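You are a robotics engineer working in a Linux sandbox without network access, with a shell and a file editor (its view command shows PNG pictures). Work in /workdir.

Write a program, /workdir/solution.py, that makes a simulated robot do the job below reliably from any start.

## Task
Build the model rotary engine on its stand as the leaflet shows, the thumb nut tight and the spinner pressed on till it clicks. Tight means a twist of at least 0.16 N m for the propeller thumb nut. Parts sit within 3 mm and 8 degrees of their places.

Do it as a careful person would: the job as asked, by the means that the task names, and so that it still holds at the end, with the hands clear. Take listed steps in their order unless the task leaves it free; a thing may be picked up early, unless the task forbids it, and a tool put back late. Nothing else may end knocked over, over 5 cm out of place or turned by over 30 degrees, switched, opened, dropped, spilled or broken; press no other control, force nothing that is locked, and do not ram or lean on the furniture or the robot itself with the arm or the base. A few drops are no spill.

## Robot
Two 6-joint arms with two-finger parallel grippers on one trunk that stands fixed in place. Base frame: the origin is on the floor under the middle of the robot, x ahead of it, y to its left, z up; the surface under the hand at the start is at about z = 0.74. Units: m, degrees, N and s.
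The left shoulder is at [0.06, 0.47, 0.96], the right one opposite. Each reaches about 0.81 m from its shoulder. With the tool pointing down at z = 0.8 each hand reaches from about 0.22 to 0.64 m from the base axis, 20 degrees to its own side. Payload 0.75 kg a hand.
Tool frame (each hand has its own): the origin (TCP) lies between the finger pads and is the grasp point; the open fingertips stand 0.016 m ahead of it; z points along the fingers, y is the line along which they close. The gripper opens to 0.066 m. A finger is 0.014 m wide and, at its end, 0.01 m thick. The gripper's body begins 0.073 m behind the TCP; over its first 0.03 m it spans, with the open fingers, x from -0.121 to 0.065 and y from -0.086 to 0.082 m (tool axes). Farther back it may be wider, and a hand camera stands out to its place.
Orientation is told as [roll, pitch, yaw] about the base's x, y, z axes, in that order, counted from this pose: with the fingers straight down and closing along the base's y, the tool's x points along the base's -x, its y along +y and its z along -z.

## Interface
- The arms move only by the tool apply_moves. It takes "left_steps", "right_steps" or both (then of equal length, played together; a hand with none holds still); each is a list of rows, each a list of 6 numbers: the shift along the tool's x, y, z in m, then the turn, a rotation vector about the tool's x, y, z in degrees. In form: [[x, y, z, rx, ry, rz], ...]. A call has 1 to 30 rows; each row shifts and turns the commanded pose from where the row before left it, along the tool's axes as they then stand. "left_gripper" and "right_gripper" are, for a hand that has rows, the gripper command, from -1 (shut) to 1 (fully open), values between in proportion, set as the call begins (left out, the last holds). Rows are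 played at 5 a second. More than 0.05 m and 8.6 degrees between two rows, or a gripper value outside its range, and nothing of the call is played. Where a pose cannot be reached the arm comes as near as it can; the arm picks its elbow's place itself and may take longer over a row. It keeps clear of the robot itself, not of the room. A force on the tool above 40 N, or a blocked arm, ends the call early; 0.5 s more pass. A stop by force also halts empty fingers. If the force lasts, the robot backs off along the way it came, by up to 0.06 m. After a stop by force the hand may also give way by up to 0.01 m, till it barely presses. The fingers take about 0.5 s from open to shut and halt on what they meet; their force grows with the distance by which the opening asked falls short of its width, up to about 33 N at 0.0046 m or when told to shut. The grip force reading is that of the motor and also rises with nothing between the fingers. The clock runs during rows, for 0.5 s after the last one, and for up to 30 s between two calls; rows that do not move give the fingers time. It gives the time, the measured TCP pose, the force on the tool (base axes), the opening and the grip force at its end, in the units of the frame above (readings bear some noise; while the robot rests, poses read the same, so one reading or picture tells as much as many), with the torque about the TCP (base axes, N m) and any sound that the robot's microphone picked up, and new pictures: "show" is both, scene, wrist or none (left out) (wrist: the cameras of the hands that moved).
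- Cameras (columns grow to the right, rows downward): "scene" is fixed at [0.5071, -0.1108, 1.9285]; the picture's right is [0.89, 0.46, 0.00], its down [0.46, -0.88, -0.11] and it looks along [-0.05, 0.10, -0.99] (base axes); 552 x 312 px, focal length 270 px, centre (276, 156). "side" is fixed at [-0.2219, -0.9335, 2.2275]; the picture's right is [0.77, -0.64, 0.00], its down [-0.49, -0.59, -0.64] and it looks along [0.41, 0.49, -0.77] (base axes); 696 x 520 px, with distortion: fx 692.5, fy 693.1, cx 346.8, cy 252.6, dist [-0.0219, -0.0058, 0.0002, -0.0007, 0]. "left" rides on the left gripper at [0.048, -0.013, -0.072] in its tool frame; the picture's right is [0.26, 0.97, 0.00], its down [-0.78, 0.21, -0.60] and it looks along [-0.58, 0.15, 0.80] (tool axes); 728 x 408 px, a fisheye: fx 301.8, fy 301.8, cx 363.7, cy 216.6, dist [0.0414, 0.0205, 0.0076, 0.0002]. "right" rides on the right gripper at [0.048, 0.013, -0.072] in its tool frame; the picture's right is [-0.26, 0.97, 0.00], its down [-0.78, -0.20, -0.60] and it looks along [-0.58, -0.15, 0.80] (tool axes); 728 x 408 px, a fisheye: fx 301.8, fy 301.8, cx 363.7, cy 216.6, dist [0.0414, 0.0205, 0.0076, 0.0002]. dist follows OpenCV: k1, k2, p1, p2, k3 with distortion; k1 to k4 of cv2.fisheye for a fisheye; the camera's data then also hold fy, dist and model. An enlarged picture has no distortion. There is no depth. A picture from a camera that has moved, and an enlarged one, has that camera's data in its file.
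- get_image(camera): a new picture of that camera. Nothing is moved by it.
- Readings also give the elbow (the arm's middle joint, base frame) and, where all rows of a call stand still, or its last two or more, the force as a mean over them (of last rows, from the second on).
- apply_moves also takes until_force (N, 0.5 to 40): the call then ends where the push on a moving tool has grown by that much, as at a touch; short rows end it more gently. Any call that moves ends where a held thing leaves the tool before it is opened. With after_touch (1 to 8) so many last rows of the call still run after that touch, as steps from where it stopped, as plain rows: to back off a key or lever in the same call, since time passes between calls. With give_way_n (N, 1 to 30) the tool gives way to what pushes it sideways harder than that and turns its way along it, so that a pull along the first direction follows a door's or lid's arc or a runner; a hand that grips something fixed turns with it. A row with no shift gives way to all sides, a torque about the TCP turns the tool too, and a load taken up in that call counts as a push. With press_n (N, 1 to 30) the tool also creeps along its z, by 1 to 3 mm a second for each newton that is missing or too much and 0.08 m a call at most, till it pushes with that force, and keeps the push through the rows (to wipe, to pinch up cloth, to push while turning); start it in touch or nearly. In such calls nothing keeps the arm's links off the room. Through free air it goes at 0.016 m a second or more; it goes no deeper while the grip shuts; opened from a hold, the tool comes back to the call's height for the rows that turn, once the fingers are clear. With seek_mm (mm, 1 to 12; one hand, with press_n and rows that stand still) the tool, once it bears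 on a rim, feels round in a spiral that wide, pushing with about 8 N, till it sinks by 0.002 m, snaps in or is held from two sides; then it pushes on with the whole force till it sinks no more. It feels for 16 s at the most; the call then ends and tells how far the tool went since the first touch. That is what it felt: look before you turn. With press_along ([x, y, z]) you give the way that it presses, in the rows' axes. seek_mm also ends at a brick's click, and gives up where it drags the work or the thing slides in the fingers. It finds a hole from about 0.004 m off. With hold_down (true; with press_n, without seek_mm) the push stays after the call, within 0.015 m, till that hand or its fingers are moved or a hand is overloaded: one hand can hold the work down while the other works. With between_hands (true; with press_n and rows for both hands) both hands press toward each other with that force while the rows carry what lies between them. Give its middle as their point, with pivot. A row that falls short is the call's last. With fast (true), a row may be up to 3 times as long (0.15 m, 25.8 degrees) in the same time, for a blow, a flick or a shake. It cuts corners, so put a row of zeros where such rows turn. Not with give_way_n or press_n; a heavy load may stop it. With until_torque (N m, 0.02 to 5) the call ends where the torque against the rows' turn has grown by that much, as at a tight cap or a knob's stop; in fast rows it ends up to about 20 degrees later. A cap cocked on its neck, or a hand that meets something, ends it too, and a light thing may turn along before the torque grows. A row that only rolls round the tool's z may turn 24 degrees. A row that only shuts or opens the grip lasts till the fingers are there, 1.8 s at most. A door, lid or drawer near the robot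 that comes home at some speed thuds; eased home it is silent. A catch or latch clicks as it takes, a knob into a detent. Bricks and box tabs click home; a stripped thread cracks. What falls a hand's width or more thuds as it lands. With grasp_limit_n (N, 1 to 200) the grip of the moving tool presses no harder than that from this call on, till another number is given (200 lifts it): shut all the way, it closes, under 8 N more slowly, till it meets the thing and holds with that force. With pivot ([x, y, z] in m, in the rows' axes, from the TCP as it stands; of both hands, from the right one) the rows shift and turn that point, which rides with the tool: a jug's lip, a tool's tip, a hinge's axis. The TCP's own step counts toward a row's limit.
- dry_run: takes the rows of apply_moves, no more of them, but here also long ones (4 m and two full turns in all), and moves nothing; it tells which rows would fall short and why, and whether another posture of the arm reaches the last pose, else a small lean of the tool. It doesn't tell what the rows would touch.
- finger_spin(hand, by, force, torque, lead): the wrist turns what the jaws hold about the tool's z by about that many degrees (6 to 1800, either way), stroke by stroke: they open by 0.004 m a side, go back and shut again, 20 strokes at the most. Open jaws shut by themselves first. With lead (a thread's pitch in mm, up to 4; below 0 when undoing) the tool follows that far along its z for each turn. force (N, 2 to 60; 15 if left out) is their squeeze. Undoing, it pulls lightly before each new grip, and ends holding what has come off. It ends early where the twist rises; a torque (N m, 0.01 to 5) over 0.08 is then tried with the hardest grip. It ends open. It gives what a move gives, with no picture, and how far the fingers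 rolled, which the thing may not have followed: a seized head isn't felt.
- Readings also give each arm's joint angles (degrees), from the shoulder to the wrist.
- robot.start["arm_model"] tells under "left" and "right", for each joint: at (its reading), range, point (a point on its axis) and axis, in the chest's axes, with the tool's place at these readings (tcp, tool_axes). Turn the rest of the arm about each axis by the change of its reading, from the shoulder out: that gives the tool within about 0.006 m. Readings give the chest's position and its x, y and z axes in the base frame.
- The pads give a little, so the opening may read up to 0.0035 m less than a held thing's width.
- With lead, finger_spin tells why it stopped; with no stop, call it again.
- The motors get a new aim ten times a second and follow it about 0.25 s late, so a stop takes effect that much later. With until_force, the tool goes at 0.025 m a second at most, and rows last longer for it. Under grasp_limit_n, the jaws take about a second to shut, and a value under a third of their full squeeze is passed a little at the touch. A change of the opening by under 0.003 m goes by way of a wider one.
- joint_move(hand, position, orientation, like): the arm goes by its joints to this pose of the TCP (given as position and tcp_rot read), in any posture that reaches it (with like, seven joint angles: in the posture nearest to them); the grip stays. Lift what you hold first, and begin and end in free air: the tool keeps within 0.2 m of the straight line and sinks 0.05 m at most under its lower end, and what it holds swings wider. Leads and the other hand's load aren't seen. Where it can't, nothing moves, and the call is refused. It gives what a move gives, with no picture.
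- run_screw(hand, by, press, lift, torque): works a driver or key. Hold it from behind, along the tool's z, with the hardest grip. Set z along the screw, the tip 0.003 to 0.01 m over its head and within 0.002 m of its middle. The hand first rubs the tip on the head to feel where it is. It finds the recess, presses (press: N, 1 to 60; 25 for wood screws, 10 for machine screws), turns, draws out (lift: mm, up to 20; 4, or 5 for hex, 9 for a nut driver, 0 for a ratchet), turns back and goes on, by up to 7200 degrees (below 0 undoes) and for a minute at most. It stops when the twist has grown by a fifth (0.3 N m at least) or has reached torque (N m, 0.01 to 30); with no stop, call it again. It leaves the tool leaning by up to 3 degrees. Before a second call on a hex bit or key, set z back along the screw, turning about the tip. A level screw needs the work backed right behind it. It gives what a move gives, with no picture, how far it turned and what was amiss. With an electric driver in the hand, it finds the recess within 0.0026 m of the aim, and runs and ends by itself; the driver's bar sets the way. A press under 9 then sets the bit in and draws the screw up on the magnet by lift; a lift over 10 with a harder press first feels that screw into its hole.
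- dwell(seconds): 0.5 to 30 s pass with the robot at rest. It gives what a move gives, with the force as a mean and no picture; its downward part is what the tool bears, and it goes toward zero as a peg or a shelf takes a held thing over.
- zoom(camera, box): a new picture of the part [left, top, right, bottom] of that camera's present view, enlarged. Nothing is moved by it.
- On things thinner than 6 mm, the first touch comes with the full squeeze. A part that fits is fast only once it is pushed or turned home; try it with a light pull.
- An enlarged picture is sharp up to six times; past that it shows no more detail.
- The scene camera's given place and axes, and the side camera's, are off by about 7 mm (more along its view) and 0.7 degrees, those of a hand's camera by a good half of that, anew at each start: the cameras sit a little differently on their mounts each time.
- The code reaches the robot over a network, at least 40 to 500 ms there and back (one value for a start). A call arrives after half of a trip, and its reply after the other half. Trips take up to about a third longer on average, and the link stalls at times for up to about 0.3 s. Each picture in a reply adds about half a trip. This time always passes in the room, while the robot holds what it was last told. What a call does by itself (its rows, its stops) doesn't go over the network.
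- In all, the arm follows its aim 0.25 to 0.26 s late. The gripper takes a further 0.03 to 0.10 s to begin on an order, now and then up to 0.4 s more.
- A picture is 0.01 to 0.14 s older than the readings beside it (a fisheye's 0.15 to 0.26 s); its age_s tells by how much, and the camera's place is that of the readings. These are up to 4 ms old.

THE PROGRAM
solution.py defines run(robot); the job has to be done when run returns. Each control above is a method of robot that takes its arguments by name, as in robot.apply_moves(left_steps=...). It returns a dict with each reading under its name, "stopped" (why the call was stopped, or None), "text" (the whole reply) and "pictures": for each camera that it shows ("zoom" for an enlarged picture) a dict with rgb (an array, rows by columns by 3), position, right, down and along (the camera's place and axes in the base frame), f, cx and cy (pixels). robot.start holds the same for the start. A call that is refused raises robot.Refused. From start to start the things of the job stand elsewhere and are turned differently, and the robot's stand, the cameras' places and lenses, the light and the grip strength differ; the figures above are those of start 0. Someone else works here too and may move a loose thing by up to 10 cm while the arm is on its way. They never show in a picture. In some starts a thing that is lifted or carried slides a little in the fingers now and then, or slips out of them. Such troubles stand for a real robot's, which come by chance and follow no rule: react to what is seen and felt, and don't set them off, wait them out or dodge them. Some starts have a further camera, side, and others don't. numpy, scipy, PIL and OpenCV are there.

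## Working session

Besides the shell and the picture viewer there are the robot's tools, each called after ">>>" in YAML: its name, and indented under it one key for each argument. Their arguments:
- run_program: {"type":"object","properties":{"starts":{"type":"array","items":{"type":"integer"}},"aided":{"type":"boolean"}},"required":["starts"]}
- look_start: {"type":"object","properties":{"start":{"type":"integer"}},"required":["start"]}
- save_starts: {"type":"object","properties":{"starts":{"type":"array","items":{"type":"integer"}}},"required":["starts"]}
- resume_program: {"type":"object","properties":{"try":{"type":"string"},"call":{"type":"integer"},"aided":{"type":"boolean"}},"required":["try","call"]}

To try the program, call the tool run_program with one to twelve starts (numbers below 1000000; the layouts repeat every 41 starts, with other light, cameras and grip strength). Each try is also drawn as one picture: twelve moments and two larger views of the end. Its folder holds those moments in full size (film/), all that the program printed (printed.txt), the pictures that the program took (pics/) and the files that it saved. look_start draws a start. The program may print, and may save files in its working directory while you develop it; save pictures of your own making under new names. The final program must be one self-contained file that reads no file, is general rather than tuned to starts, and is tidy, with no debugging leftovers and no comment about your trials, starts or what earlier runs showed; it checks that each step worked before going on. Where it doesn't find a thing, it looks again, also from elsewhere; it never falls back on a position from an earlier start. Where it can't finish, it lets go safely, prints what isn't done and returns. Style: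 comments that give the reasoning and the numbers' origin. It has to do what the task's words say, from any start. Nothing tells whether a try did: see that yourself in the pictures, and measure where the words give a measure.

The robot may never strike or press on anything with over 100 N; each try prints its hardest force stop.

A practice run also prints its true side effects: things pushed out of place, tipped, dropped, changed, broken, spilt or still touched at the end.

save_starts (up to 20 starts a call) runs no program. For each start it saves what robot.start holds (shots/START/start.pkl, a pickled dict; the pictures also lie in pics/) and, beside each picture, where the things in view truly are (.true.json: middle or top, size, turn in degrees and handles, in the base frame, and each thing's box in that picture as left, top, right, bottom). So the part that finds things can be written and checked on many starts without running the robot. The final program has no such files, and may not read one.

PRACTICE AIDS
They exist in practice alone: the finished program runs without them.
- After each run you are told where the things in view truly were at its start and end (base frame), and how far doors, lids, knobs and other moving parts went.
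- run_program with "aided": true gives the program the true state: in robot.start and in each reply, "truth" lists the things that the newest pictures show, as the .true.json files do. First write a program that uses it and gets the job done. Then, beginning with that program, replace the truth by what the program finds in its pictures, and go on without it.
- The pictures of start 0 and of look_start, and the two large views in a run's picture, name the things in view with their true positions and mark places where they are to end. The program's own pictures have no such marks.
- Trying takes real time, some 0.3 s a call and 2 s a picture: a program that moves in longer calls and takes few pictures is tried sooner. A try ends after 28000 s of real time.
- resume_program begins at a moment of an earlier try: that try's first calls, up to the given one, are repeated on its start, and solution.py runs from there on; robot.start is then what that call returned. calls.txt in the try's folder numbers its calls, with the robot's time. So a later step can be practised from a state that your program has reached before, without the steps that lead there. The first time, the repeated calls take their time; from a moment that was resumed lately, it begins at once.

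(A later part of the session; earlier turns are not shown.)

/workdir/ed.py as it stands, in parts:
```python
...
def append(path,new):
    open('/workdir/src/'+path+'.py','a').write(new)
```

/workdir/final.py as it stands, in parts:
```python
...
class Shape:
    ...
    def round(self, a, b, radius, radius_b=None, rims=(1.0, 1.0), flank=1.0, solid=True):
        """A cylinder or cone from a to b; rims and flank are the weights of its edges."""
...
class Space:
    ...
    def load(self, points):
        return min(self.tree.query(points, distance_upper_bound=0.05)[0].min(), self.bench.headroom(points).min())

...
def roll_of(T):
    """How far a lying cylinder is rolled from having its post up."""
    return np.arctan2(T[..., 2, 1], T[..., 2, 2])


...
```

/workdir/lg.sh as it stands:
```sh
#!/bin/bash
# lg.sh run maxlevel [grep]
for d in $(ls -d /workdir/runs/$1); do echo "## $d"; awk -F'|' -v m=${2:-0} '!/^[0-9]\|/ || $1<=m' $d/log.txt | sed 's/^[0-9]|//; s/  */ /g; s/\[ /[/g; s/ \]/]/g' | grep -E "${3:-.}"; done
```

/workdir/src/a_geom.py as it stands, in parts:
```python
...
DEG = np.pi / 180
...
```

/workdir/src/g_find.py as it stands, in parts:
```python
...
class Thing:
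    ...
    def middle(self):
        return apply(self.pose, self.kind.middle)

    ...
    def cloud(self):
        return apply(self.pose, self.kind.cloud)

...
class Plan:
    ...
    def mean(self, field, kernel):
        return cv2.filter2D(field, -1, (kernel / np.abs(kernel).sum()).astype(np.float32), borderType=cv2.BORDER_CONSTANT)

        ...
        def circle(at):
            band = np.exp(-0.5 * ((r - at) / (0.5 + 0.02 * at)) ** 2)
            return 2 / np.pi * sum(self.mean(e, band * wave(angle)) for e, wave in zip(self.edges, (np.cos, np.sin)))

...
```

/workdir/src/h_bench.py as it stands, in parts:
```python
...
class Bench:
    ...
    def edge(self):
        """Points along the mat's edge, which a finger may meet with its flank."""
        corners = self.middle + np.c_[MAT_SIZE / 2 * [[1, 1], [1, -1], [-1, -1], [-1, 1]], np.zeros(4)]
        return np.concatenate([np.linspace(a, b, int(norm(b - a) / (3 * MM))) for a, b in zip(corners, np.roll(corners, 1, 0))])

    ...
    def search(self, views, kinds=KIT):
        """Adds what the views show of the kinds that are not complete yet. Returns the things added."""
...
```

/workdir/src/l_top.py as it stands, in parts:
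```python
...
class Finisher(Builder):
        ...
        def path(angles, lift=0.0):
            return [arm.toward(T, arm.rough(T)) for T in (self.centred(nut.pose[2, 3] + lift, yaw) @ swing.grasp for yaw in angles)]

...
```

```bash
cd /workdir; ./lg.sh "030*start415" 1 'slots|choose|inspect|put down| grip .*lean|STEP|TROUBLE' | awk -F'|' '$1>=325 && $1<=700' | grep -v "^.* grip.*XXX" | cut -c1-190 | head -70
```

```text
330|603 STEP cylinder 1
330|603 slots [(6, 30, np.float64(2.2)), (5, -10, np.float64(2.4)), (4, -50, np.float64(2.5)), (7, 70, np.float64(3.0)), (3, -90, np.float64(1.1)), (2, -130, np.float64(0.2)), (1, -170, np.f
340|625 inspect cylinder [363.79 326.48 10.09] z [0. 0. 1.] merit 0.81
340|625 choose cylinder left cost 6.6 lean 0 z [0. 0. -1.] tip [30. 0. -3.] at [381. 331. 11.] roll 32 600
362|671 grip [0.39 0.72 0.7 0.29 -0.33 0.12] [0.72 0.72 0.72 0.72] opening 19.4 lean 1 [30.1 -0.05 -3.94]
362|671 choose cylinder left cost 6.2 lean 1 z [-0.01 0.01 -1.] tip [30. -0. -4.] at [381. 331. 12.] roll 32 70
368|684 grip [0.07 -0.02 0.03 -0.04 -0.01 0.02] [0.72 0.72] opening 19.4 lean 1 [30.08 -0.01 -3.99]
374|692 put down [-0.91 0.56 3.23 -5.86 -10.7 0.09]
386|711 inspect cylinder [380.65 330.08 10.71] z [0.61 -0.35 0.71] merit 0.75
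386|711 choose cylinder left cost 0.2 lean -45 z [0.13 -0.7 -0.7] tip [31. -4. -4.] at [587. -7. 66.] roll -0 2
404|739 grip [0.15 -0.02 0.12 -0.17 0.27 0.24] [0.67 0.67 0.67 0.65] opening 19.2 lean -45 [29.98 -3.75 -3.8]
404|739 choose cylinder left cost 0.2 lean -45 z [0.14 -0.7 -0.7] tip [30. -4. -4.] at [587. -7. 66.] roll -0 1
417|772 grip [0.06 0.27 0.15 0.05 -0.24 0.27] [0.67 0.67] opening 19.2 lean -45 [29.76 -4.09 -4.07]
417|772 grip [-0.05 0.06 0.03 0.21 0.2 -0.16] [0.68 0.68] opening 19.2 lean -45 [29.78 -4.11 -4.05]
431|792 grip [0.09 -0.07 -0.15 -0.02 -0.02 0.27] [0.65 0.67] opening 19.2 lean -45 [29.71 -4.15 -4.09]
431|792 grip [-0.05 0.07 0.02 0.29 0.21 -0.19] [0.67 0.67] opening 19.2 lean -45 [29.74 -4.16 -4.06]
442|808 grip [0.03 -0.13 0.39 -0.11 0.05 0.15] [0.67 0.67] opening 19.2 lean -45 [29.77 -4.11 -4.04]
442|808 grip [-0.04 0.06 0.03 0.16 0.16 -0.14] [0.68 0.68] opening 19.2 lean -46 [29.79 -4.12 -4.02]
458|829 grip [-0.05 -0.04 0.31 -0.2 -0.01 -0.07] [0.67 0.67] opening 19.2 lean -45 [29.86 -4.06 -4.]
460|832 grip [-0.02 0. 0.02 -0. 0.07 -0.05] [0.67 0.67] opening 19.2 lean -45 [29.88 -4.05 -3.99]
468|842 STEP cylinder 2
478|861 inspect cylinder [490.2 -138.46 10.31] z [-0. 0. 1.] merit 0.80
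478|861 choose cylinder right cost 6.9 lean 0 z [0. 0. -1.] tip [30. 0. -3.] at [441. -129. 11.] roll -32 346
498|915 grip [-0. 0.11 0.57 -0.34 0.02 0.35] [0.76 0.76 0.76 0.76] opening 19.6 lean -0 [30.77 -0.08 -2.67]
498|915 choose cylinder right cost 6.0 lean -0 z [0.01 -0. -1.] tip [31. -0. -3.] at [441. -129. 11.] roll -32 2
504|932 grip [-0. -0.1 0.09 0.07 0.22 0.16] [0.76 0.76] opening 19.6 lean -0 [30.87 -0.1 -2.74]
513|946 put down [1.25 0.6 1. 8.51 10.03 -0.17]
528|973 inspect cylinder [448.22 -131.49 10.58] z [-0. 0.01 1.] merit 0.71
528|973 choose cylinder right cost 6.9 lean 0 z [0. 0. -1.] tip [30. 0. -3.] at [441. -129. 11.] roll -32 200
547|1011 grip [-0.12 -0.2 0.11 0.19 0.01 0.15] [0.76 0.76 0.76 0.76] opening 19.5 lean -0 [29.29 -0.08 -3.78]
547|1011 choose cylinder right cost 6.2 lean -0 z [-0.01 -0. -1.] tip [29. -0. -4.] at [441. -129. 12.] roll -32 24
553|1025 grip [-0.02 -0.08 0. -0.06 -0.16 0.05] [0.76 0.76] opening 19.5 lean 0 [29.37 -0.06 -3.79]
559|1034 put down [0.28 0.06 2.53 6.78 10.98 0.3]
571|1051 inspect cylinder [447.58 -132.82 10.93] z [-0. 0.01 1.] merit 0.72
571|1051 choose cylinder right cost 6.9 lean 0 z [0. 0. -1.] tip [30. 0. -3.] at [441. -129. 11.] roll -32 203
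596|1096 grip [-0.1 -0.11 -0.07 0.19 -0.07 0.17] [0.78 0.78 0.78 0.77] opening 19.8 lean -1 [30.29 -0.17 -3.79]
596|1096 choose cylinder right cost 6.5 lean -1 z [0.03 -0.01 -1.] tip [30. -0. -4.] at [441. -129. 12.] roll -32 40
602|1110 grip [0. -0.1 -0. -0.11 -0.22 0.1] [0.75 0.75] opening 19.8 lean -1 [30.37 -0.15 -3.8]
608|1119 put down [1.05 0.78 3.07 6.4 10.89 0.19]
621|1138 inspect cylinder [448.35 -132.15 10.45] z [-0. 0.01 1.] merit 0.71
621|1138 choose cylinder right cost 6.9 lean 0 z [0. 0. -1.] tip [30. 0. -3.] at [441. -129. 11.] roll -32 203
639|1173 grip [-0.14 -0.19 0.24 0.26 0.11 0.11] [0.77 0.77 0.77 0.77] opening 19.3 lean 0 [29.17 -0.07 -4.87]
639|1173 choose cylinder right cost 6.7 lean 0 z [-0.02 0. -1.] tip [29. -0. -5.] at [441. -129. 12.] roll -32 56
644|1186 grip [-0.06 -0.07 0.02 -0.05 -0.12 0.01] [0.76 0.76] opening 19.3 lean 0 [29.26 -0.07 -4.91]
650|1195 put down [0.47 0.72 3.13 7.1 10.93 0.46]
662|1214 inspect cylinder [448.55 -132.16 10.15] z [-0. 0. 1.] merit 0.72
662|1214 choose cylinder right cost 6.9 lean 0 z [0. 0. -1.] tip [30. 0. -3.] at [441. -129. 11.] roll -32 203
683|1259 grip [0.63 1.28 0.38 0.53 0.27 -0.01] [0.42 0.79 0.77 0.43] opening 19.5 lean 0 [30.22 -0.11 -3.93]
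683|1259 choose cylinder right cost 6.3 lean 0 z [-0.02 0. -1.] tip [30. -0. -4.] at [441. -129. 12.] roll -32 40
688|1272 grip [-0.06 -0.06 0.02 -0.07 -0.2 -0.03] [0.77 0.77] opening 19.5 lean 0 [30.3 -0.08 -3.96]
693|1280 put down [0.17 -0.14 3.28 6.24 11.3 0.09]
```

```bash
cd /workdir; cat src/e_parts.py; sed -n 1,111p src/a_geom.py
```

```text
from d_shape import *

# ---------------------------------------------------------------- the kit and the hand
# Sizes are in millimetres, measured on enlarged pictures against the mat's grid.
# A disc's frame lies in the middle of its underside, with x toward one of its holes.

BORE, HOLE, HOLE_CIRCLE = 4.35, 2.32, 14
SHAFT_TOP, THREAD_START, ROD_TOP = 153, 121, 93.5
NINTHS = np.arange(9) * 40 * DEG


def disc(radius, height, holes=False, bevel=0.0, foot=0.5):
    shape = Shape()
    shape.round([0, 0, 0], [0, 0, height - bevel], radius, rims=(foot, 0.5 if bevel else 1), flank=0.7)
    if bevel:
        shape.circle([0, 0, height], radius - bevel, weight=0.7)
    bores(shape, height, holes)
    return shape


def bores(shape, height, holes):
    shape.circle([0, 0, height], BORE, weight=1.5, count=24)
    for angle in NINTHS[::3] if holes else ():
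        shape.circle(HOLE_CIRCLE * radial(angle) + Z * height, HOLE, weight=1.5)


def stand_shape():
    shape = Shape()
    shape.round([0, 0, 0], [0, 0, 14], 65, rims=(0.5, 1))
    shape.round([0, 0, 14], [0, 0, 26], 24, rims=(0.3, 0.7))
    for low, high in ((26, ROD_TOP), (ROD_TOP, THREAD_START), (THREAD_START, SHAFT_TOP - 2)):
        shape.round([0, 0, low], [0, 0, high], 4, rims=(0, 0), flank=1.5)
    shape.round([0, 0, SHAFT_TOP - 2], [0, 0, SHAFT_TOP], 4, 3, rims=(0.5, 1.5), flank=0)
    for foot in HOLE_CIRCLE * radial(NINTHS[::3]):
        shape.round(foot + Z * 26, foot + Z * (ROD_TOP - 2.5), 2, rims=(0, 0), flank=1.5)
        shape.round(foot + Z * (ROD_TOP - 2.5), foot + Z * ROD_TOP, 2, 1, rims=(0, 0.5), flank=0)
    return shape


def ring_shape():
    shape = Shape()
    shape.round([0, 0, 0], [0, 0, 11.4], 25.9, rims=(0.8, 0.5), solid=False)
    shape.circle([0, 0, 12], 25.3, weight=0.5)
    shape.round([0, 0, 0], [0, 0, 12], 16.4, rims=(0.7, 1), flank=0, solid=False)
    for angle in np.arange(0, 360, 30) * DEG:
        piece = np.r_[25.9 * radial(angle + np.arange(3) * 15 * DEG), 17.1 * radial(angle + np.array([0, 30]) * DEG)]
        shape.solid(np.r_[piece, piece + Z * 12])
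    return shape


def intake_shape():
    shape = disc(23, 16, holes=True)
    for out in radial(NINTHS):
        shape.round(23 * out + Z * 3.5, 66 * out + Z * 3.5, 2.3, rims=(0, 0), flank=0.3)
        shape.round(66 * out + Z * 3.5, 72.5 * out + Z * 7, 2.3, rims=(0, 0), flank=0)
        shape.round(73 * out + Z * 7, 74 * out + Z * 13.5, 2.35, rims=(0, 0.6), flank=0)
    return shape


def crankcase_shape():
    """Nine faces, each with a T-slot that is open at the top."""
    shape, half = Shape(), 33 * np.tan(20 * DEG)
    slot = [(33, 4.38), (29, 4.38), (29, 7.2), (24.6, 7.2)]
    for angle in NINTHS:
        R = turn(Z * angle).T
        rim = [(33, half)] + slot + [(x, -y) for x, y in slot[::-1]] + [(33, -half)]
        shape.lines(np.c_[rim, np.full(len(rim), 20)] @ R, spacing=1.0)
        shape.lines(np.array([[33, -half, 0], [33, half, 0]]) @ R, weight=0.3)
        shape.lines(np.array([[33, -4.38, 20], [33, -4.38, 4], [33, 4.38, 4], [33, 4.38, 20]]) @ R, weight=0.5, spacing=1.5)
    corners = 33 / np.cos(20 * DEG) * radial(NINTHS + 20 * DEG)
    shape.solid(np.r_[corners, corners + Z * 20])
    bores(shape, 20, True)
    return shape


def cylinder_shape(barrel=1.0, fins=True):
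    """Its frame lies on its axis at the flange's back, with x toward the head and z along the rocker post.

    barrel is the weight of the round edges, which say nothing about how it is rolled.
    """
    shape = Shape()
    shape.block([0, -6.8, -7.9], [3.5, 6.8, 7.9], 1.2)
    shape.block([3.9, -3.8, -7.8], [8.2, 3.8, 7.8], 0.7)
    shape.block([49.8, -1.5, 6], [53.4, 1.5, 17.7], 1.5)
    shape.round([8.2, 0, 0], [10.4, 0, 0], 9.8, rims=(barrel, barrel), flank=barrel)
    shape.round([10.4, 0, 0], [49.7, 0, 0], 7.8, rims=(0, 0), flank=0.7 * barrel)
    if fins:
        for x in 18 + 2.39 * np.arange(13):
            shape.round([x, 0, 0], [x + 0.85, 0, 0], 10.3, rims=(0.2, 0.2), flank=0.5)
    else:
        shape.round([18, 0, 0], [47.6, 0, 0], 10.2, rims=(0.5 * barrel, 0.3 * barrel), flank=1.5 * barrel)
    shape.round([49.7, 0, 0], [52.7, 0, 0], 9.4, 8.4, rims=(0.4 * barrel, 0.7 * barrel), flank=barrel)
    shape.round([53, 0, 0], [60.5, 0, 0], 1.4, rims=(0, 0), flank=barrel)
    return shape


def cover_shape():
    shape = disc(32.5, 10, holes=True, foot=0.3)
    for out in radial(NINTHS):
        shape.circle(28 * out + Z * 11.2, 1.9, weight=0.25)
    return shape


def push_rod_shape():
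    shape = disc(21, 14, holes=True)
    for out in radial(NINTHS):
        shape.round(21 * out + Z * 2, 79.5 * out + Z * 2, 1.1, rims=(0, 0), flank=0.25)
    return shape


def propeller_shape():
    """The blades lie along x and are twisted: their leading edge is the higher one."""
    shape = disc(17, 14, bevel=0.5)
    sections = [(17, 9.3, 9.0, 3), (28, 8, 8, 4.5), (50, 12.5, 11.7, 5), (78, 15.7, 14.3, 4.5), (104, 14.8, 13.6, 3.5),
                (122, 9.3, 8.5, 2), (130, 3.3, 2.2, 0.5)]
    for R in (np.eye(3), turn(Z * np.pi)):
        leading = np.array([[x, front, 7 + rise] for x, front, _, rise in sections]) @ R
        trailing = np.array([[x, -back, 7 - rise] for x, _, back, rise in sections]) @ R
        shape.lines(np.r_[leading, trailing[::-1]], weight=0.3, spacing=3)
        for i in range(len(sections) - 1):
            corners = np.r_[leading[i:i + 2], trailing[i:i + 2]]
            shape.solid(np.r_[corners - Z * 1.5, corners + Z * 0.1])
    return shape


def nut_shape():
    """A knurled wheel on a narrow collar."""
    shape = Shape()
    shape.round([0, 0, 0], [0, 0, 4.5], 8, rims=(0.2, 0), flank=0.2)
    shape.round([0, 0, 4.5], [0, 0, 13.5], 14.9, rims=(0.7, 1), flank=0.7)
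    bores(shape, 13.5, False)
    return shape


class SpinnerShape(Shape):
    """Half an egg on a low drum."""

    FOOT, RADII = Z * 7.5, np.array([11.05, 11.05, 15])

    def __init__(self):
        super().__init__()
        self.round(0 * Z, self.FOOT, self.RADII[0])
        self.solid([self.FOOT + self.RADII * (radial(way) * np.cos(up) + Z * np.sin(up))
                    for way in np.arange(0, 360, 24) * DEG for up in np.arange(0, 81, 20) * DEG])

    def outline(self, eye):
        """Scaled by its radii the egg is a ball, whose outline is a circle."""
        e, angles = (eye / MM - self.FOOT) / self.RADII, np.arange(60)[:, None] * 6 * DEG
        u, v = square_to(unit(e))
        points = e / (e @ e) + np.sqrt(max(1 - 1 / (e @ e), 0)) * (u * np.cos(angles) + v * np.sin(angles))
        egg = (self.FOOT + points * self.RADII) * MM, unit((v * np.cos(angles) - u * np.sin(angles)) * self.RADII), np.full(60, 0.8)
        return [np.r_[drum, more[points[:, 2] > 0]] for drum, more in zip(super().outline(eye), egg)]


def peg_shape(radius, height):
    shape = Shape()
    shape.round([0, 0, 0], [0, 0, height], radius, rims=(0.5, 0), flank=1)
    shape.round([0, 0, height], [0, 0, height + 0.5], radius, radius - 0.8, rims=(0, 1), flank=0, solid=False)
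    if radius > 5:      # a pedestal carries a pin
        shape.round([0, 0, height], [0, 0, height + 7], 3.4, rims=(0, 0), flank=0.5)
    return shape


class Kind:
    """A kind of thing. It looks the same after a turn by 1/fold of a circle; fold 0 means round.

    radius and height are its hub's, seat the height of its underside in the finished model.
    """

    def __init__(self, name, shape, colour, radius, height, fold=0, seat=None, sketch=None):
        self.name, self.shape, self.sketch, self.colour, self.fold = name, shape, sketch or shape, colour, fold
        self.radius, self.height, self.seat = radius * MM, height * MM, seat and seat * MM
        self.middle = 28 * MM * X if fold == 1 else self.height / 2 * Z
        # The error of a distance judged by apparent size, as a share; of the stand, close views show only the shaft.
        self.blur = 0.15 / {'stand': 4, 'cylinder': 20}.get(name, radius)
        self.cloud = self.sketch.cloud(2.5 * MM if radius < 50 else 3.5 * MM)


STAND = Kind('stand', stand_shape(), 'dark', 65, 14, 3)
RING = Kind('mounting ring', ring_shape(), 'red', 26, 12, 0, 26)
INTAKE = Kind('intake pipe ring', intake_shape(), 'copper', 23, 16, 3, 38)
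CRANKCASE = Kind('crankcase', crankcase_shape(), 'steel', 33, 20, 3, 54)
CYLINDER = Kind('cylinder', cylinder_shape(), 'dark', 10.5, 10.5, 1, sketch=cylinder_shape(fins=False))
CYLINDER_ENDS = cylinder_shape(0, fins=False)
COVER = Kind('crankcase cover', cover_shape(), 'steel', 32.5, 10, 3, 74)
PUSH_RODS = Kind('push rod ring', push_rod_shape(), 'steel', 21, 14, 3, 84)
BOSS = Kind('propeller boss', disc(18.9, 10, bevel=0.5, foot=0.8), 'dark', 19, 10, 0, 98)
PROPELLER = Kind('propeller', propeller_shape(), 'wood', 17, 14, 2, 108)
WASHER = Kind('washer', disc(18, 4, bevel=0.5, foot=0.3), 'steel', 18, 4, 0, 122)
NUT = Kind('thumb nut', nut_shape(), 'bright brass', 15, 13.5, 0, 127)
SPINNER = Kind('spinner', SpinnerShape(), 'steel', 11, 7.5, 0, 143.7)
PEG = Kind('peg', peg_shape(3.5, 8), 'pine', 3.5, 8)
PEDESTAL = Kind('pedestal', peg_shape(9, 9), 'pine', 9, 9)

TIP = np.array([3.3, 0, 16.3]) * MM       # the middle of the fingertips' edge in the tool's frame
TIP_WIDTH = 10.4 * MM
EYE = np.array([48, 0, -72]) * MM         # where a hand's camera rides, but for 13 mm to one side


def finger_shape():
    """The finger on the +y side, when shut: a wedge that widens and thickens toward its root."""
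    shape = Shape()
    inner = [[5.2, 0, 0], [17.8, 3.5, -35.6], [29, 7, -78]]
    outer = [[4.7, 2.4, 0], [13, 17, -35.6], [29, 27, -78]]
    for i in (0, 1):
        side = np.array(inner[i:i + 2] + outer[i:i + 2])
        shape.solid(np.r_[side, side * [-1, 1, 1]] + TIP / MM)
    return shape


def body_shape(side):
    """The rest of the hand: the rail, the motor housing, the fisheye camera and the dummy camera opposite it."""
    shape, y = Shape(), -13 if side == 'left' else 13
    shape.solid([[x * w, s * 78, z] for x in (-1, 1) for s in (-1, 1) for w, z in ((24, -72), (35, -102))])
    for low, high in (([-30, -50, -76], [30, 50, -60]), ([-38, -42, -230], [38, 42, -100]),
                      ([38, y - 14, -103], [65, y + 14, -74]), ([-122, -23, -145], [-61, 23, -94]),
                      ([-70, -23, -135], [-35, 23, -86])):
        shape.block(low, high, 0)
    return shape


FINGER = finger_shape()
BODIES = {side: body_shape(side) for side in ('left', 'right')}


def fingers_shape(opening):
    return Shape().add(FINGER, pose(Y * opening / 2)).add(FINGER, pose(-Y * opening / 2, np.diag([1, -1, 1])))
import collections
import copy
import functools
import itertools
import re

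import cv2
import numpy as np
from scipy.spatial import ConvexHull, cKDTree
from scipy.spatial.transform import Rotation

MM = 0.001
DEG = np.pi / 180
X, Y, Z = np.eye(3)
HOOKS = {}  #dev
def log(*a, **k): HOOKS.get('log', print)(*a, **k)  #dev
def show(*a, **k): HOOKS.get('show', lambda *a, **k: 0)(*a, **k)  #dev
U = np.r_[[MM] * 3, [DEG] * 3]  #dev


# ---------------------------------------------------------------- poses and cameras

def pose(position=(0, 0, 0), axes=None):
    """A 4 x 4 matrix from a position and a 3 x 3 matrix whose columns are the axes."""
    T = np.eye(4)
    T[:3, 3] = position
    if axes is not None:
        T[:3, :3] = axes
    return T


def turn(vector):
    """The 3 x 3 matrix of a rotation vector."""
    return cv2.Rodrigues(np.asarray(vector, float).reshape(3))[0]


def turn_of(R):
    """The rotation vector of a pose or a 3 x 3 matrix."""
    return Rotation.from_matrix(R[:3, :3]).as_rotvec()


def spun(vector):
    """The pose that only turns."""
    return pose(axes=turn(vector))


def inv(T):
    return pose(-T[:3, :3].T @ T[:3, 3], T[:3, :3].T)


def apply(T, points):
    return np.asarray(points) @ T[:3, :3].T + T[:3, 3]


def shifted(T, by):
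    """The pose moved along the outer frame's axes."""
    return pose(T[:3, 3] + by, T[:3, :3])


def gap(A, B):
    """What takes pose A to pose B: the shift and the rotation vector, in the outer frame."""
    return np.r_[B[:3, 3] - A[:3, 3], turn_of(B[:3, :3] @ A[:3, :3].T)]


def nudged(T, by):
    """The pose moved by a gap."""
    return pose(T[:3, 3] + by[:3], turn(by[3:]) @ T[:3, :3])


def norm(v):
    return np.linalg.norm(v, axis=-1)


def unit(v):
    v = np.asarray(v, float)
    return v / np.maximum(norm(v), 1e-12)[..., None]


def wrap(angle, period=2 * np.pi):
    return (angle + period / 2) % period - period / 2


def heading(T):
    """The direction of a pose's x axis, seen from above."""
    return np.arctan2(T[1, 0], T[0, 0])


def radial(angle):
    return np.stack([np.cos(angle), np.sin(angle), np.zeros_like(angle)], -1)


def camera_pose(picture):
    """The pose that a picture's data give; its axes are the picture's right, down and along."""
    u, _, vt = np.linalg.svd(np.column_stack([picture[k] for k in ('right', 'down', 'along')]))
    return pose(picture['position'], u @ vt)


def to_pixels(picture, points):
    """Where points in a camera's frame lie in its whole picture, with the lens's distortion."""
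    p = np.asarray(points, float).reshape(-1, 3)
    r = np.maximum(np.hypot(p[:, 0], p[:, 1]), 1e-9)
    if picture.get('model') == 'fisheye':
        t = np.arctan2(r, p[:, 2])
        k = picture['dist']
        scale = t * (1 + k[0] * t ** 2 + k[1] * t ** 4 + k[2] * t ** 6 + k[3] * t ** 8) / r
    else:
        scale = 1 / np.maximum(p[:, 2], 1e-3)
        if picture.get('model') == 'radial':
            s = np.minimum(r * scale, 1.5) ** 2
            scale = scale * (1 + picture['dist'][0] * s + picture['dist'][1] * s ** 2)
    return p[:, :2] * scale[:, None] * picture['f'] + [picture['cx'], picture['cy']]
```

```bash
cd /workdir; ls -d runs/0[12][0-9]_start* runs/030* | sed 's/_start.*//' | uniq -c | tr '\n' ' '; cat > t20.py <<'E'
import re,glob,sys,collections,numpy as np
st=collections.defaultdict(list)
for f in sorted(glob.glob('runs/0[123]*/log.txt')):
    L=open(f).read().split('\n'); ch=None; pd=None
    for l in L:
        l=re.sub(r'\s+',' ',l)
        m=re.search(r'choose cylinder (\w+) cost \S+ lean (-?\d+) .*tip \[(.*?)\] at \[(.*?)\] roll (-?\d+)',l)
        if m: ch=m
        m=re.search(r'put down \[(.*)\]',l)
        if m and ch: pd=(ch,[float(x) for x in m.group(1).split()]); ch=None
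        m=re.search(r'inspect (\w+) \[(.*?)\] z \[(.*?)\]',l)
        if m and pd:
            if m.group(1)=='cylinder':
                z=[float(x) for x in m.group(3).split()]
                got=round(np.degrees(np.arccos(np.clip(z[2],-1,1)))/45)*45
                c,g=pd; lean=int(c.group(2)); roll=int(c.group(5))
                want=abs(round(roll/45)*45)
                st[(f[5:8]=='030',int(round(abs(lean)/45)*45),int(round(abs(roll+lean)/4)*4),want)].append((got==want,g[2],float(c.group(3).split()[2])))
            pd=None
for k in sorted(st):
    a=np.array(st[k]); print('run030,lean,handslant,want',k,len(a),'ok',int(a[:,0].sum()),'h ok %.1f'%(a[a[:,0]>0,1].mean() if a[:,0].any() else 0),'h bad %.1f'%(a[a[:,0]==0,1].mean() if not a[:,0].all() else 0))
a=np.array(st[(True,0,32,45)])
for lo in np.arange(0,5,.5): s=a[(a[:,1]>=lo)&(a[:,1]<lo+.5)]; print(lo,len(s),int(s[:,0].sum()))
E
python3 t20.py
```

```text
      1 runs/010       1 runs/011       1 runs/012       1 runs/013       2 runs/014      12 runs/015       1 runs/016       1 runs/017       1 runs/018       1 runs/019       1 runs/020       1 runs/021       1 runs/022       1 runs/023       2 runs/024       4 runs/025       4 runs/026       6 runs/027       5 runs/028       4 runs/029       8 runs/030 run030,lean,handslant,want (False, 0, 0, 0) 1 ok 1 h ok 0.0 h bad 0.0
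run030,lean,handslant,want (False, 0, 44, 45) 2 ok 1 h ok 8.2 h bad 7.2
run030,lean,handslant,want (False, 90, 4, 90) 1 ok 1 h ok -0.4 h bad 0.0
run030,lean,handslant,want (False, 90, 8, 90) 1 ok 1 h ok 0.6 h bad 0.0
run030,lean,handslant,want (False, 90, 44, 45) 16 ok 0 h ok 0.0 h bad 7.8
run030,lean,handslant,want (False, 90, 48, 45) 9 ok 0 h ok 0.0 h bad 5.2
run030,lean,handslant,want (True, 0, 0, 0) 11 ok 10 h ok 0.4 h bad -0.1
run030,lean,handslant,want (True, 0, 28, 45) 1 ok 0 h ok 0.0 h bad 5.0
run030,lean,handslant,want (True, 0, 32, 45) 147 ok 26 h ok 3.2 h bad 2.8
run030,lean,handslant,want (True, 45, 0, 45) 1 ok 1 h ok 0.6 h bad 0.0
run030,lean,handslant,want (True, 45, 4, 45) 1 ok 1 h ok 0.3 h bad 0.0
run030,lean,handslant,want (True, 45, 8, 45) 1 ok 1 h ok 0.2 h bad 0.0
run030,lean,handslant,want (True, 45, 28, 0) 1 ok 0 h ok 0.0 h bad 4.6
run030,lean,handslant,want (True, 45, 32, 0) 36 ok 3 h ok 3.0 h bad 3.7
run030,lean,handslant,want (True, 45, 36, 0) 1 ok 0 h ok 0.0 h bad 6.1
run030,lean,handslant,want (True, 90, 0, 90) 3 ok 3 h ok 2.2 h bad 0.0
run030,lean,handslant,want (True, 90, 4, 90) 1 ok 1 h ok 0.8 h bad 0.0
run030,lean,handslant,want (True, 90, 28, 45) 3 ok 1 h ok 2.6 h bad 3.9
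run030,lean,handslant,want (True, 90, 32, 45) 38 ok 5 h ok 3.6 h bad 4.2
run030,lean,handslant,want (True, 90, 36, 45) 2 ok 0 h ok 0.0 h bad 5.0
0.0 0 0
0.5 3 1
1.0 8 2
1.5 18 1
2.0 36 6
2.5 29 2
3.0 19 2
3.5 10 5
4.0 12 2
4.5 6 3
```

```bash
cd /workdir; for s in 410 411 412 415 423 427 432 449; do ./lg.sh "030*start$s" 0 'slots' | tail -1 | sed 's/np.float64//g; s/[()]//g' | cut -c1-200;  ./lg.sh "030*start$s" 1 '\|[0-9]+ stand ' | head -2 | tail -1; done; grep -n "truth\|def " dev2.py | head -30
```

```text
280|412 slots [0, 30, 2.4, 8, -10, 2.3, 7, -50, 2.9, 6, -90, 0.6, 5, -130, 0.2, 4, -170, 0.7, 3, 150, 0.0, 2, 110, 0.0, 1, 70, 1.6]
42|72 stand [505.19 20.27 -0.1] yaw 30 tilt 0 merit 0.70
409|604 slots [0, 30, 2.4, 8, -10, 2.3, 7, -50, 2.6, 6, -90, 0.8, 5, -130, 0.3, 4, -170, 0.7, 3, 150, 0.0, 2, 110, 0.1, 1, 70, 1.2]
42|78 stand [505.16 20.31 0.35] yaw 30 tilt 0 merit 0.65
277|388 slots [0, 31, 2.3, 8, -9, 2.4, 7, -49, 2.6, 6, -89, 0.9, 5, -129, 0.3, 4, -169, 0.7, 3, 151, 0.1, 2, 111, 0.1, 1, 71, 2.4]
42|71 stand [505.14 20.25 -0.19] yaw 30 tilt 0 merit 0.72
330|603 slots [6, 30, 2.2, 5, -10, 2.4, 4, -50, 2.5, 7, 70, 3.0, 3, -90, 1.1, 2, -130, 0.2, 1, -170, 0.7, 0, 150, 0.8, 8, 110, 0.8]
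42|93 stand [565.36 -19.73 0.09] yaw 30 tilt 0 merit 0.72
353|467 slots [8, -10, 6.5, 0, 30, 2.2, 7, -50, 2.1, 1, 70, 4.0, 6, -90, 2.8, 4, -170, 2.4, 5, -130, 0.7, 3, 150, 0.2, 2, 110, 0.4]
44|73 stand [565.31 20.11 -0.11] yaw 29 tilt 0 merit 0.70
261|372 slots [0, 30, 2.4, 8, -10, 2.4, 7, -50, 2.5, 1, 70, 2.6, 6, -90, 1.2, 5, -130, 0.2, 4, -170, 0.7, 3, 150, 0.8, 2, 110, 0.8]
42|66 stand [565.1 -19.81 0.08] yaw 30 tilt 0 merit 0.74
444|636 slots [0, 30, 2.4, 8, -10, 2.4, 7, -50, 2.5, 1, 70, 2.5, 6, -90, 1.0, 5, -130, 0.2, 4, -170, 0.6, 3, 150, 0.8, 2, 110, 0.8]
42|76 stand [545.47 -19.89 -0.44] yaw 29 tilt 0 merit 0.74
320|442 slots [0, 30, 2.4, 8, -10, 2.3, 7, -50, 2.8, 6, -90, 0.7, 5, -130, 0.2, 4, -170, 0.7, 3, 150, 0.0, 2, 110, 0.1, 1, 70, 1.8]
42|71 stand [505.34 20.3 -0.02] yaw 30 tilt 0 merit 0.69
4:def down(p,yaw=0,pitch=0,roll=0): return pose(p,turn(Z*yaw*DEG)@turn(-Y*pitch*DEG)@turn(X*roll*DEG)@HAND_DOWN)
6:def keep(v,tag,**k):
9:def views(run):
14:def ball(p,r): return np.array(p)+r*np.r_[np.eye(3),-np.eye(3)]
15:def go(a,T,**k):
21:def travel(a,T,z=0.22,**k):
27:def P(*a):
33:def view_png(f):
35:def ortho(v,C,T,ur,vr,res=0.1):
45:def on_plane(v,C,px,z=0):
47:def overlay(v,items,cover=None,im=None):
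```

```bash
cd /workdir; cat pv.py; sed -n 1,32p dev2.py; cat > t21.py <<'E'
import sys,glob,pickle; sys.path.insert(0,'/workdir')
from dev3 import *
import dev3
im=[]
for s in (410,411,412,415,423,427,432,449):
    job,n=pickle.load(open(glob.glob('runs/030_start%d/ck_survey.pkl'%s)[0],'rb')); b=job.bench
    I=np.full((480,1000,3),255,np.uint8)
    px=lambda p:(int(500-(p[1]-b.middle[1])*1000),int(240-(p[0]-b.middle[0])*1000))
    for p in b.edge(): cv2.circle(I,px(p),0,(0,160,0))
    for t in b.things:
        c=(0,0,200) if t.kind is CYLINDER else (0,140,255) if t.kind in(PEG,PEDESTAL) else (120,120,120)
        for p in t.cloud(): cv2.circle(I,px(p),0,c)
        if t.kind is CYLINDER: cv2.putText(I,'%.0f'%(roll_of(t.pose)/DEG),px(t.middle),0,.5,(0,0,0),1)
    cv2.putText(I,str(s),(5,20),0,.7,(0,0,0),2); im.append(I)
cv2.imwrite('v/a.png',np.vstack([np.hstack(im[i:i+2]) for i in range(0,8,2)]))
E
python3 t21.py
```

```text
"""python3 pv.py run cols scale idx... -> v/a.png with overlays (idx may be a tag; suffix r = raw)"""
from dev3 import *
from sheet import sheet
run=sorted(glob.glob('/workdir/runs/'+sys.argv[1]))[-1]; L=pickle.load(open(run+'/views.pkl','rb')); ims=[];lab=[]
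for a in sys.argv[4:]:
    raw=a[0].isdigit() and a.endswith('r'); a=a[:-1] if raw else a
    ix=range(int(a.split('-')[0]),int(a.split('-')[-1])+1) if a[0].isdigit() else [i for i,d in enumerate(L) if d['tag']==a]
    for i in ix:
        d=L[i]; v=View.__new__(View); v.__dict__.update(d); v._slopes={}; v.blind=None; v.rgb=cv2.imread(d['file'])[...,::-1].copy()
        im=overlay(v,[] if raw else [(KINDS[n].sketch,inv(v.pose)@T) for n,T in d['things']],own_fingers(v)); k=728/max(im.shape)
        ims.append(cv2.resize(im,None,fx=k,fy=k)); lab.append('%d %s %s'%(i,d['tag'],d.get('side','')[:1]))
sheet(ims,'/workdir/v/a.png',int(sys.argv[2]),float(sys.argv[3]),lab)
import sys,os,pickle; sys.path.insert(0,'/workdir/src')
from d_shape import *
np.set_printoptions(precision=2,suppress=True,linewidth=200)
def down(p,yaw=0,pitch=0,roll=0): return pose(p,turn(Z*yaw*DEG)@turn(-Y*pitch*DEG)@turn(X*roll*DEG)@HAND_DOWN)
LOG=[]
def keep(v,tag,**k):
    f='im%03d.jpg'%len(LOG); cv2.imwrite(f,v.rgb[...,::-1],[1,98,cv2.IMWRITE_JPEG_SAMPLING_FACTOR,cv2.IMWRITE_JPEG_SAMPLING_FACTOR_444])
    d={a:b for a,b in v.__dict__.items() if a!='rgb' and not a.startswith('_')}; d.update(k,tag=tag,file=os.path.abspath(f)); LOG.append(d); pickle.dump(LOG,open('views.pkl','wb'))
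def views(run):
    out=[]
    for d in pickle.load(open(run+'/views.pkl','rb')):
        v=View.__new__(View); v.__dict__.update(d); v._lines=None; v.blind=None; v._slopes={}; v.doubt=np.zeros((6,6)); v.rgb=cv2.imread(d['file'])[...,::-1].copy(); out.append(v)
    return out
def ball(p,r): return np.array(p)+r*np.r_[np.eye(3),-np.eye(3)]
def go(a,T,**k):
    path=a.line(T)
    if path is None: P('unreachable',T[:3,3]); return None
    a.follow(path,**k)
    if a.stopped: P('STOP',a.stopped)
    return True
def travel(a,T,z=0.22,**k):
    H=a.tool()
    if H[2,3]<z-0.02: go(a,shifted(H,Z*(z-H[2,3])))
    if T[2,3]<z-0.02: go(a,shifted(T,Z*(z-T[2,3])))
    return go(a,T,**k)
_out=[]
def P(*a):
    if not _out: _out.append(open('log.txt','w'))
    print(*a,file=_out[0],flush=True)
U=np.r_[[MM]*3,[DEG]*3]

import json
```

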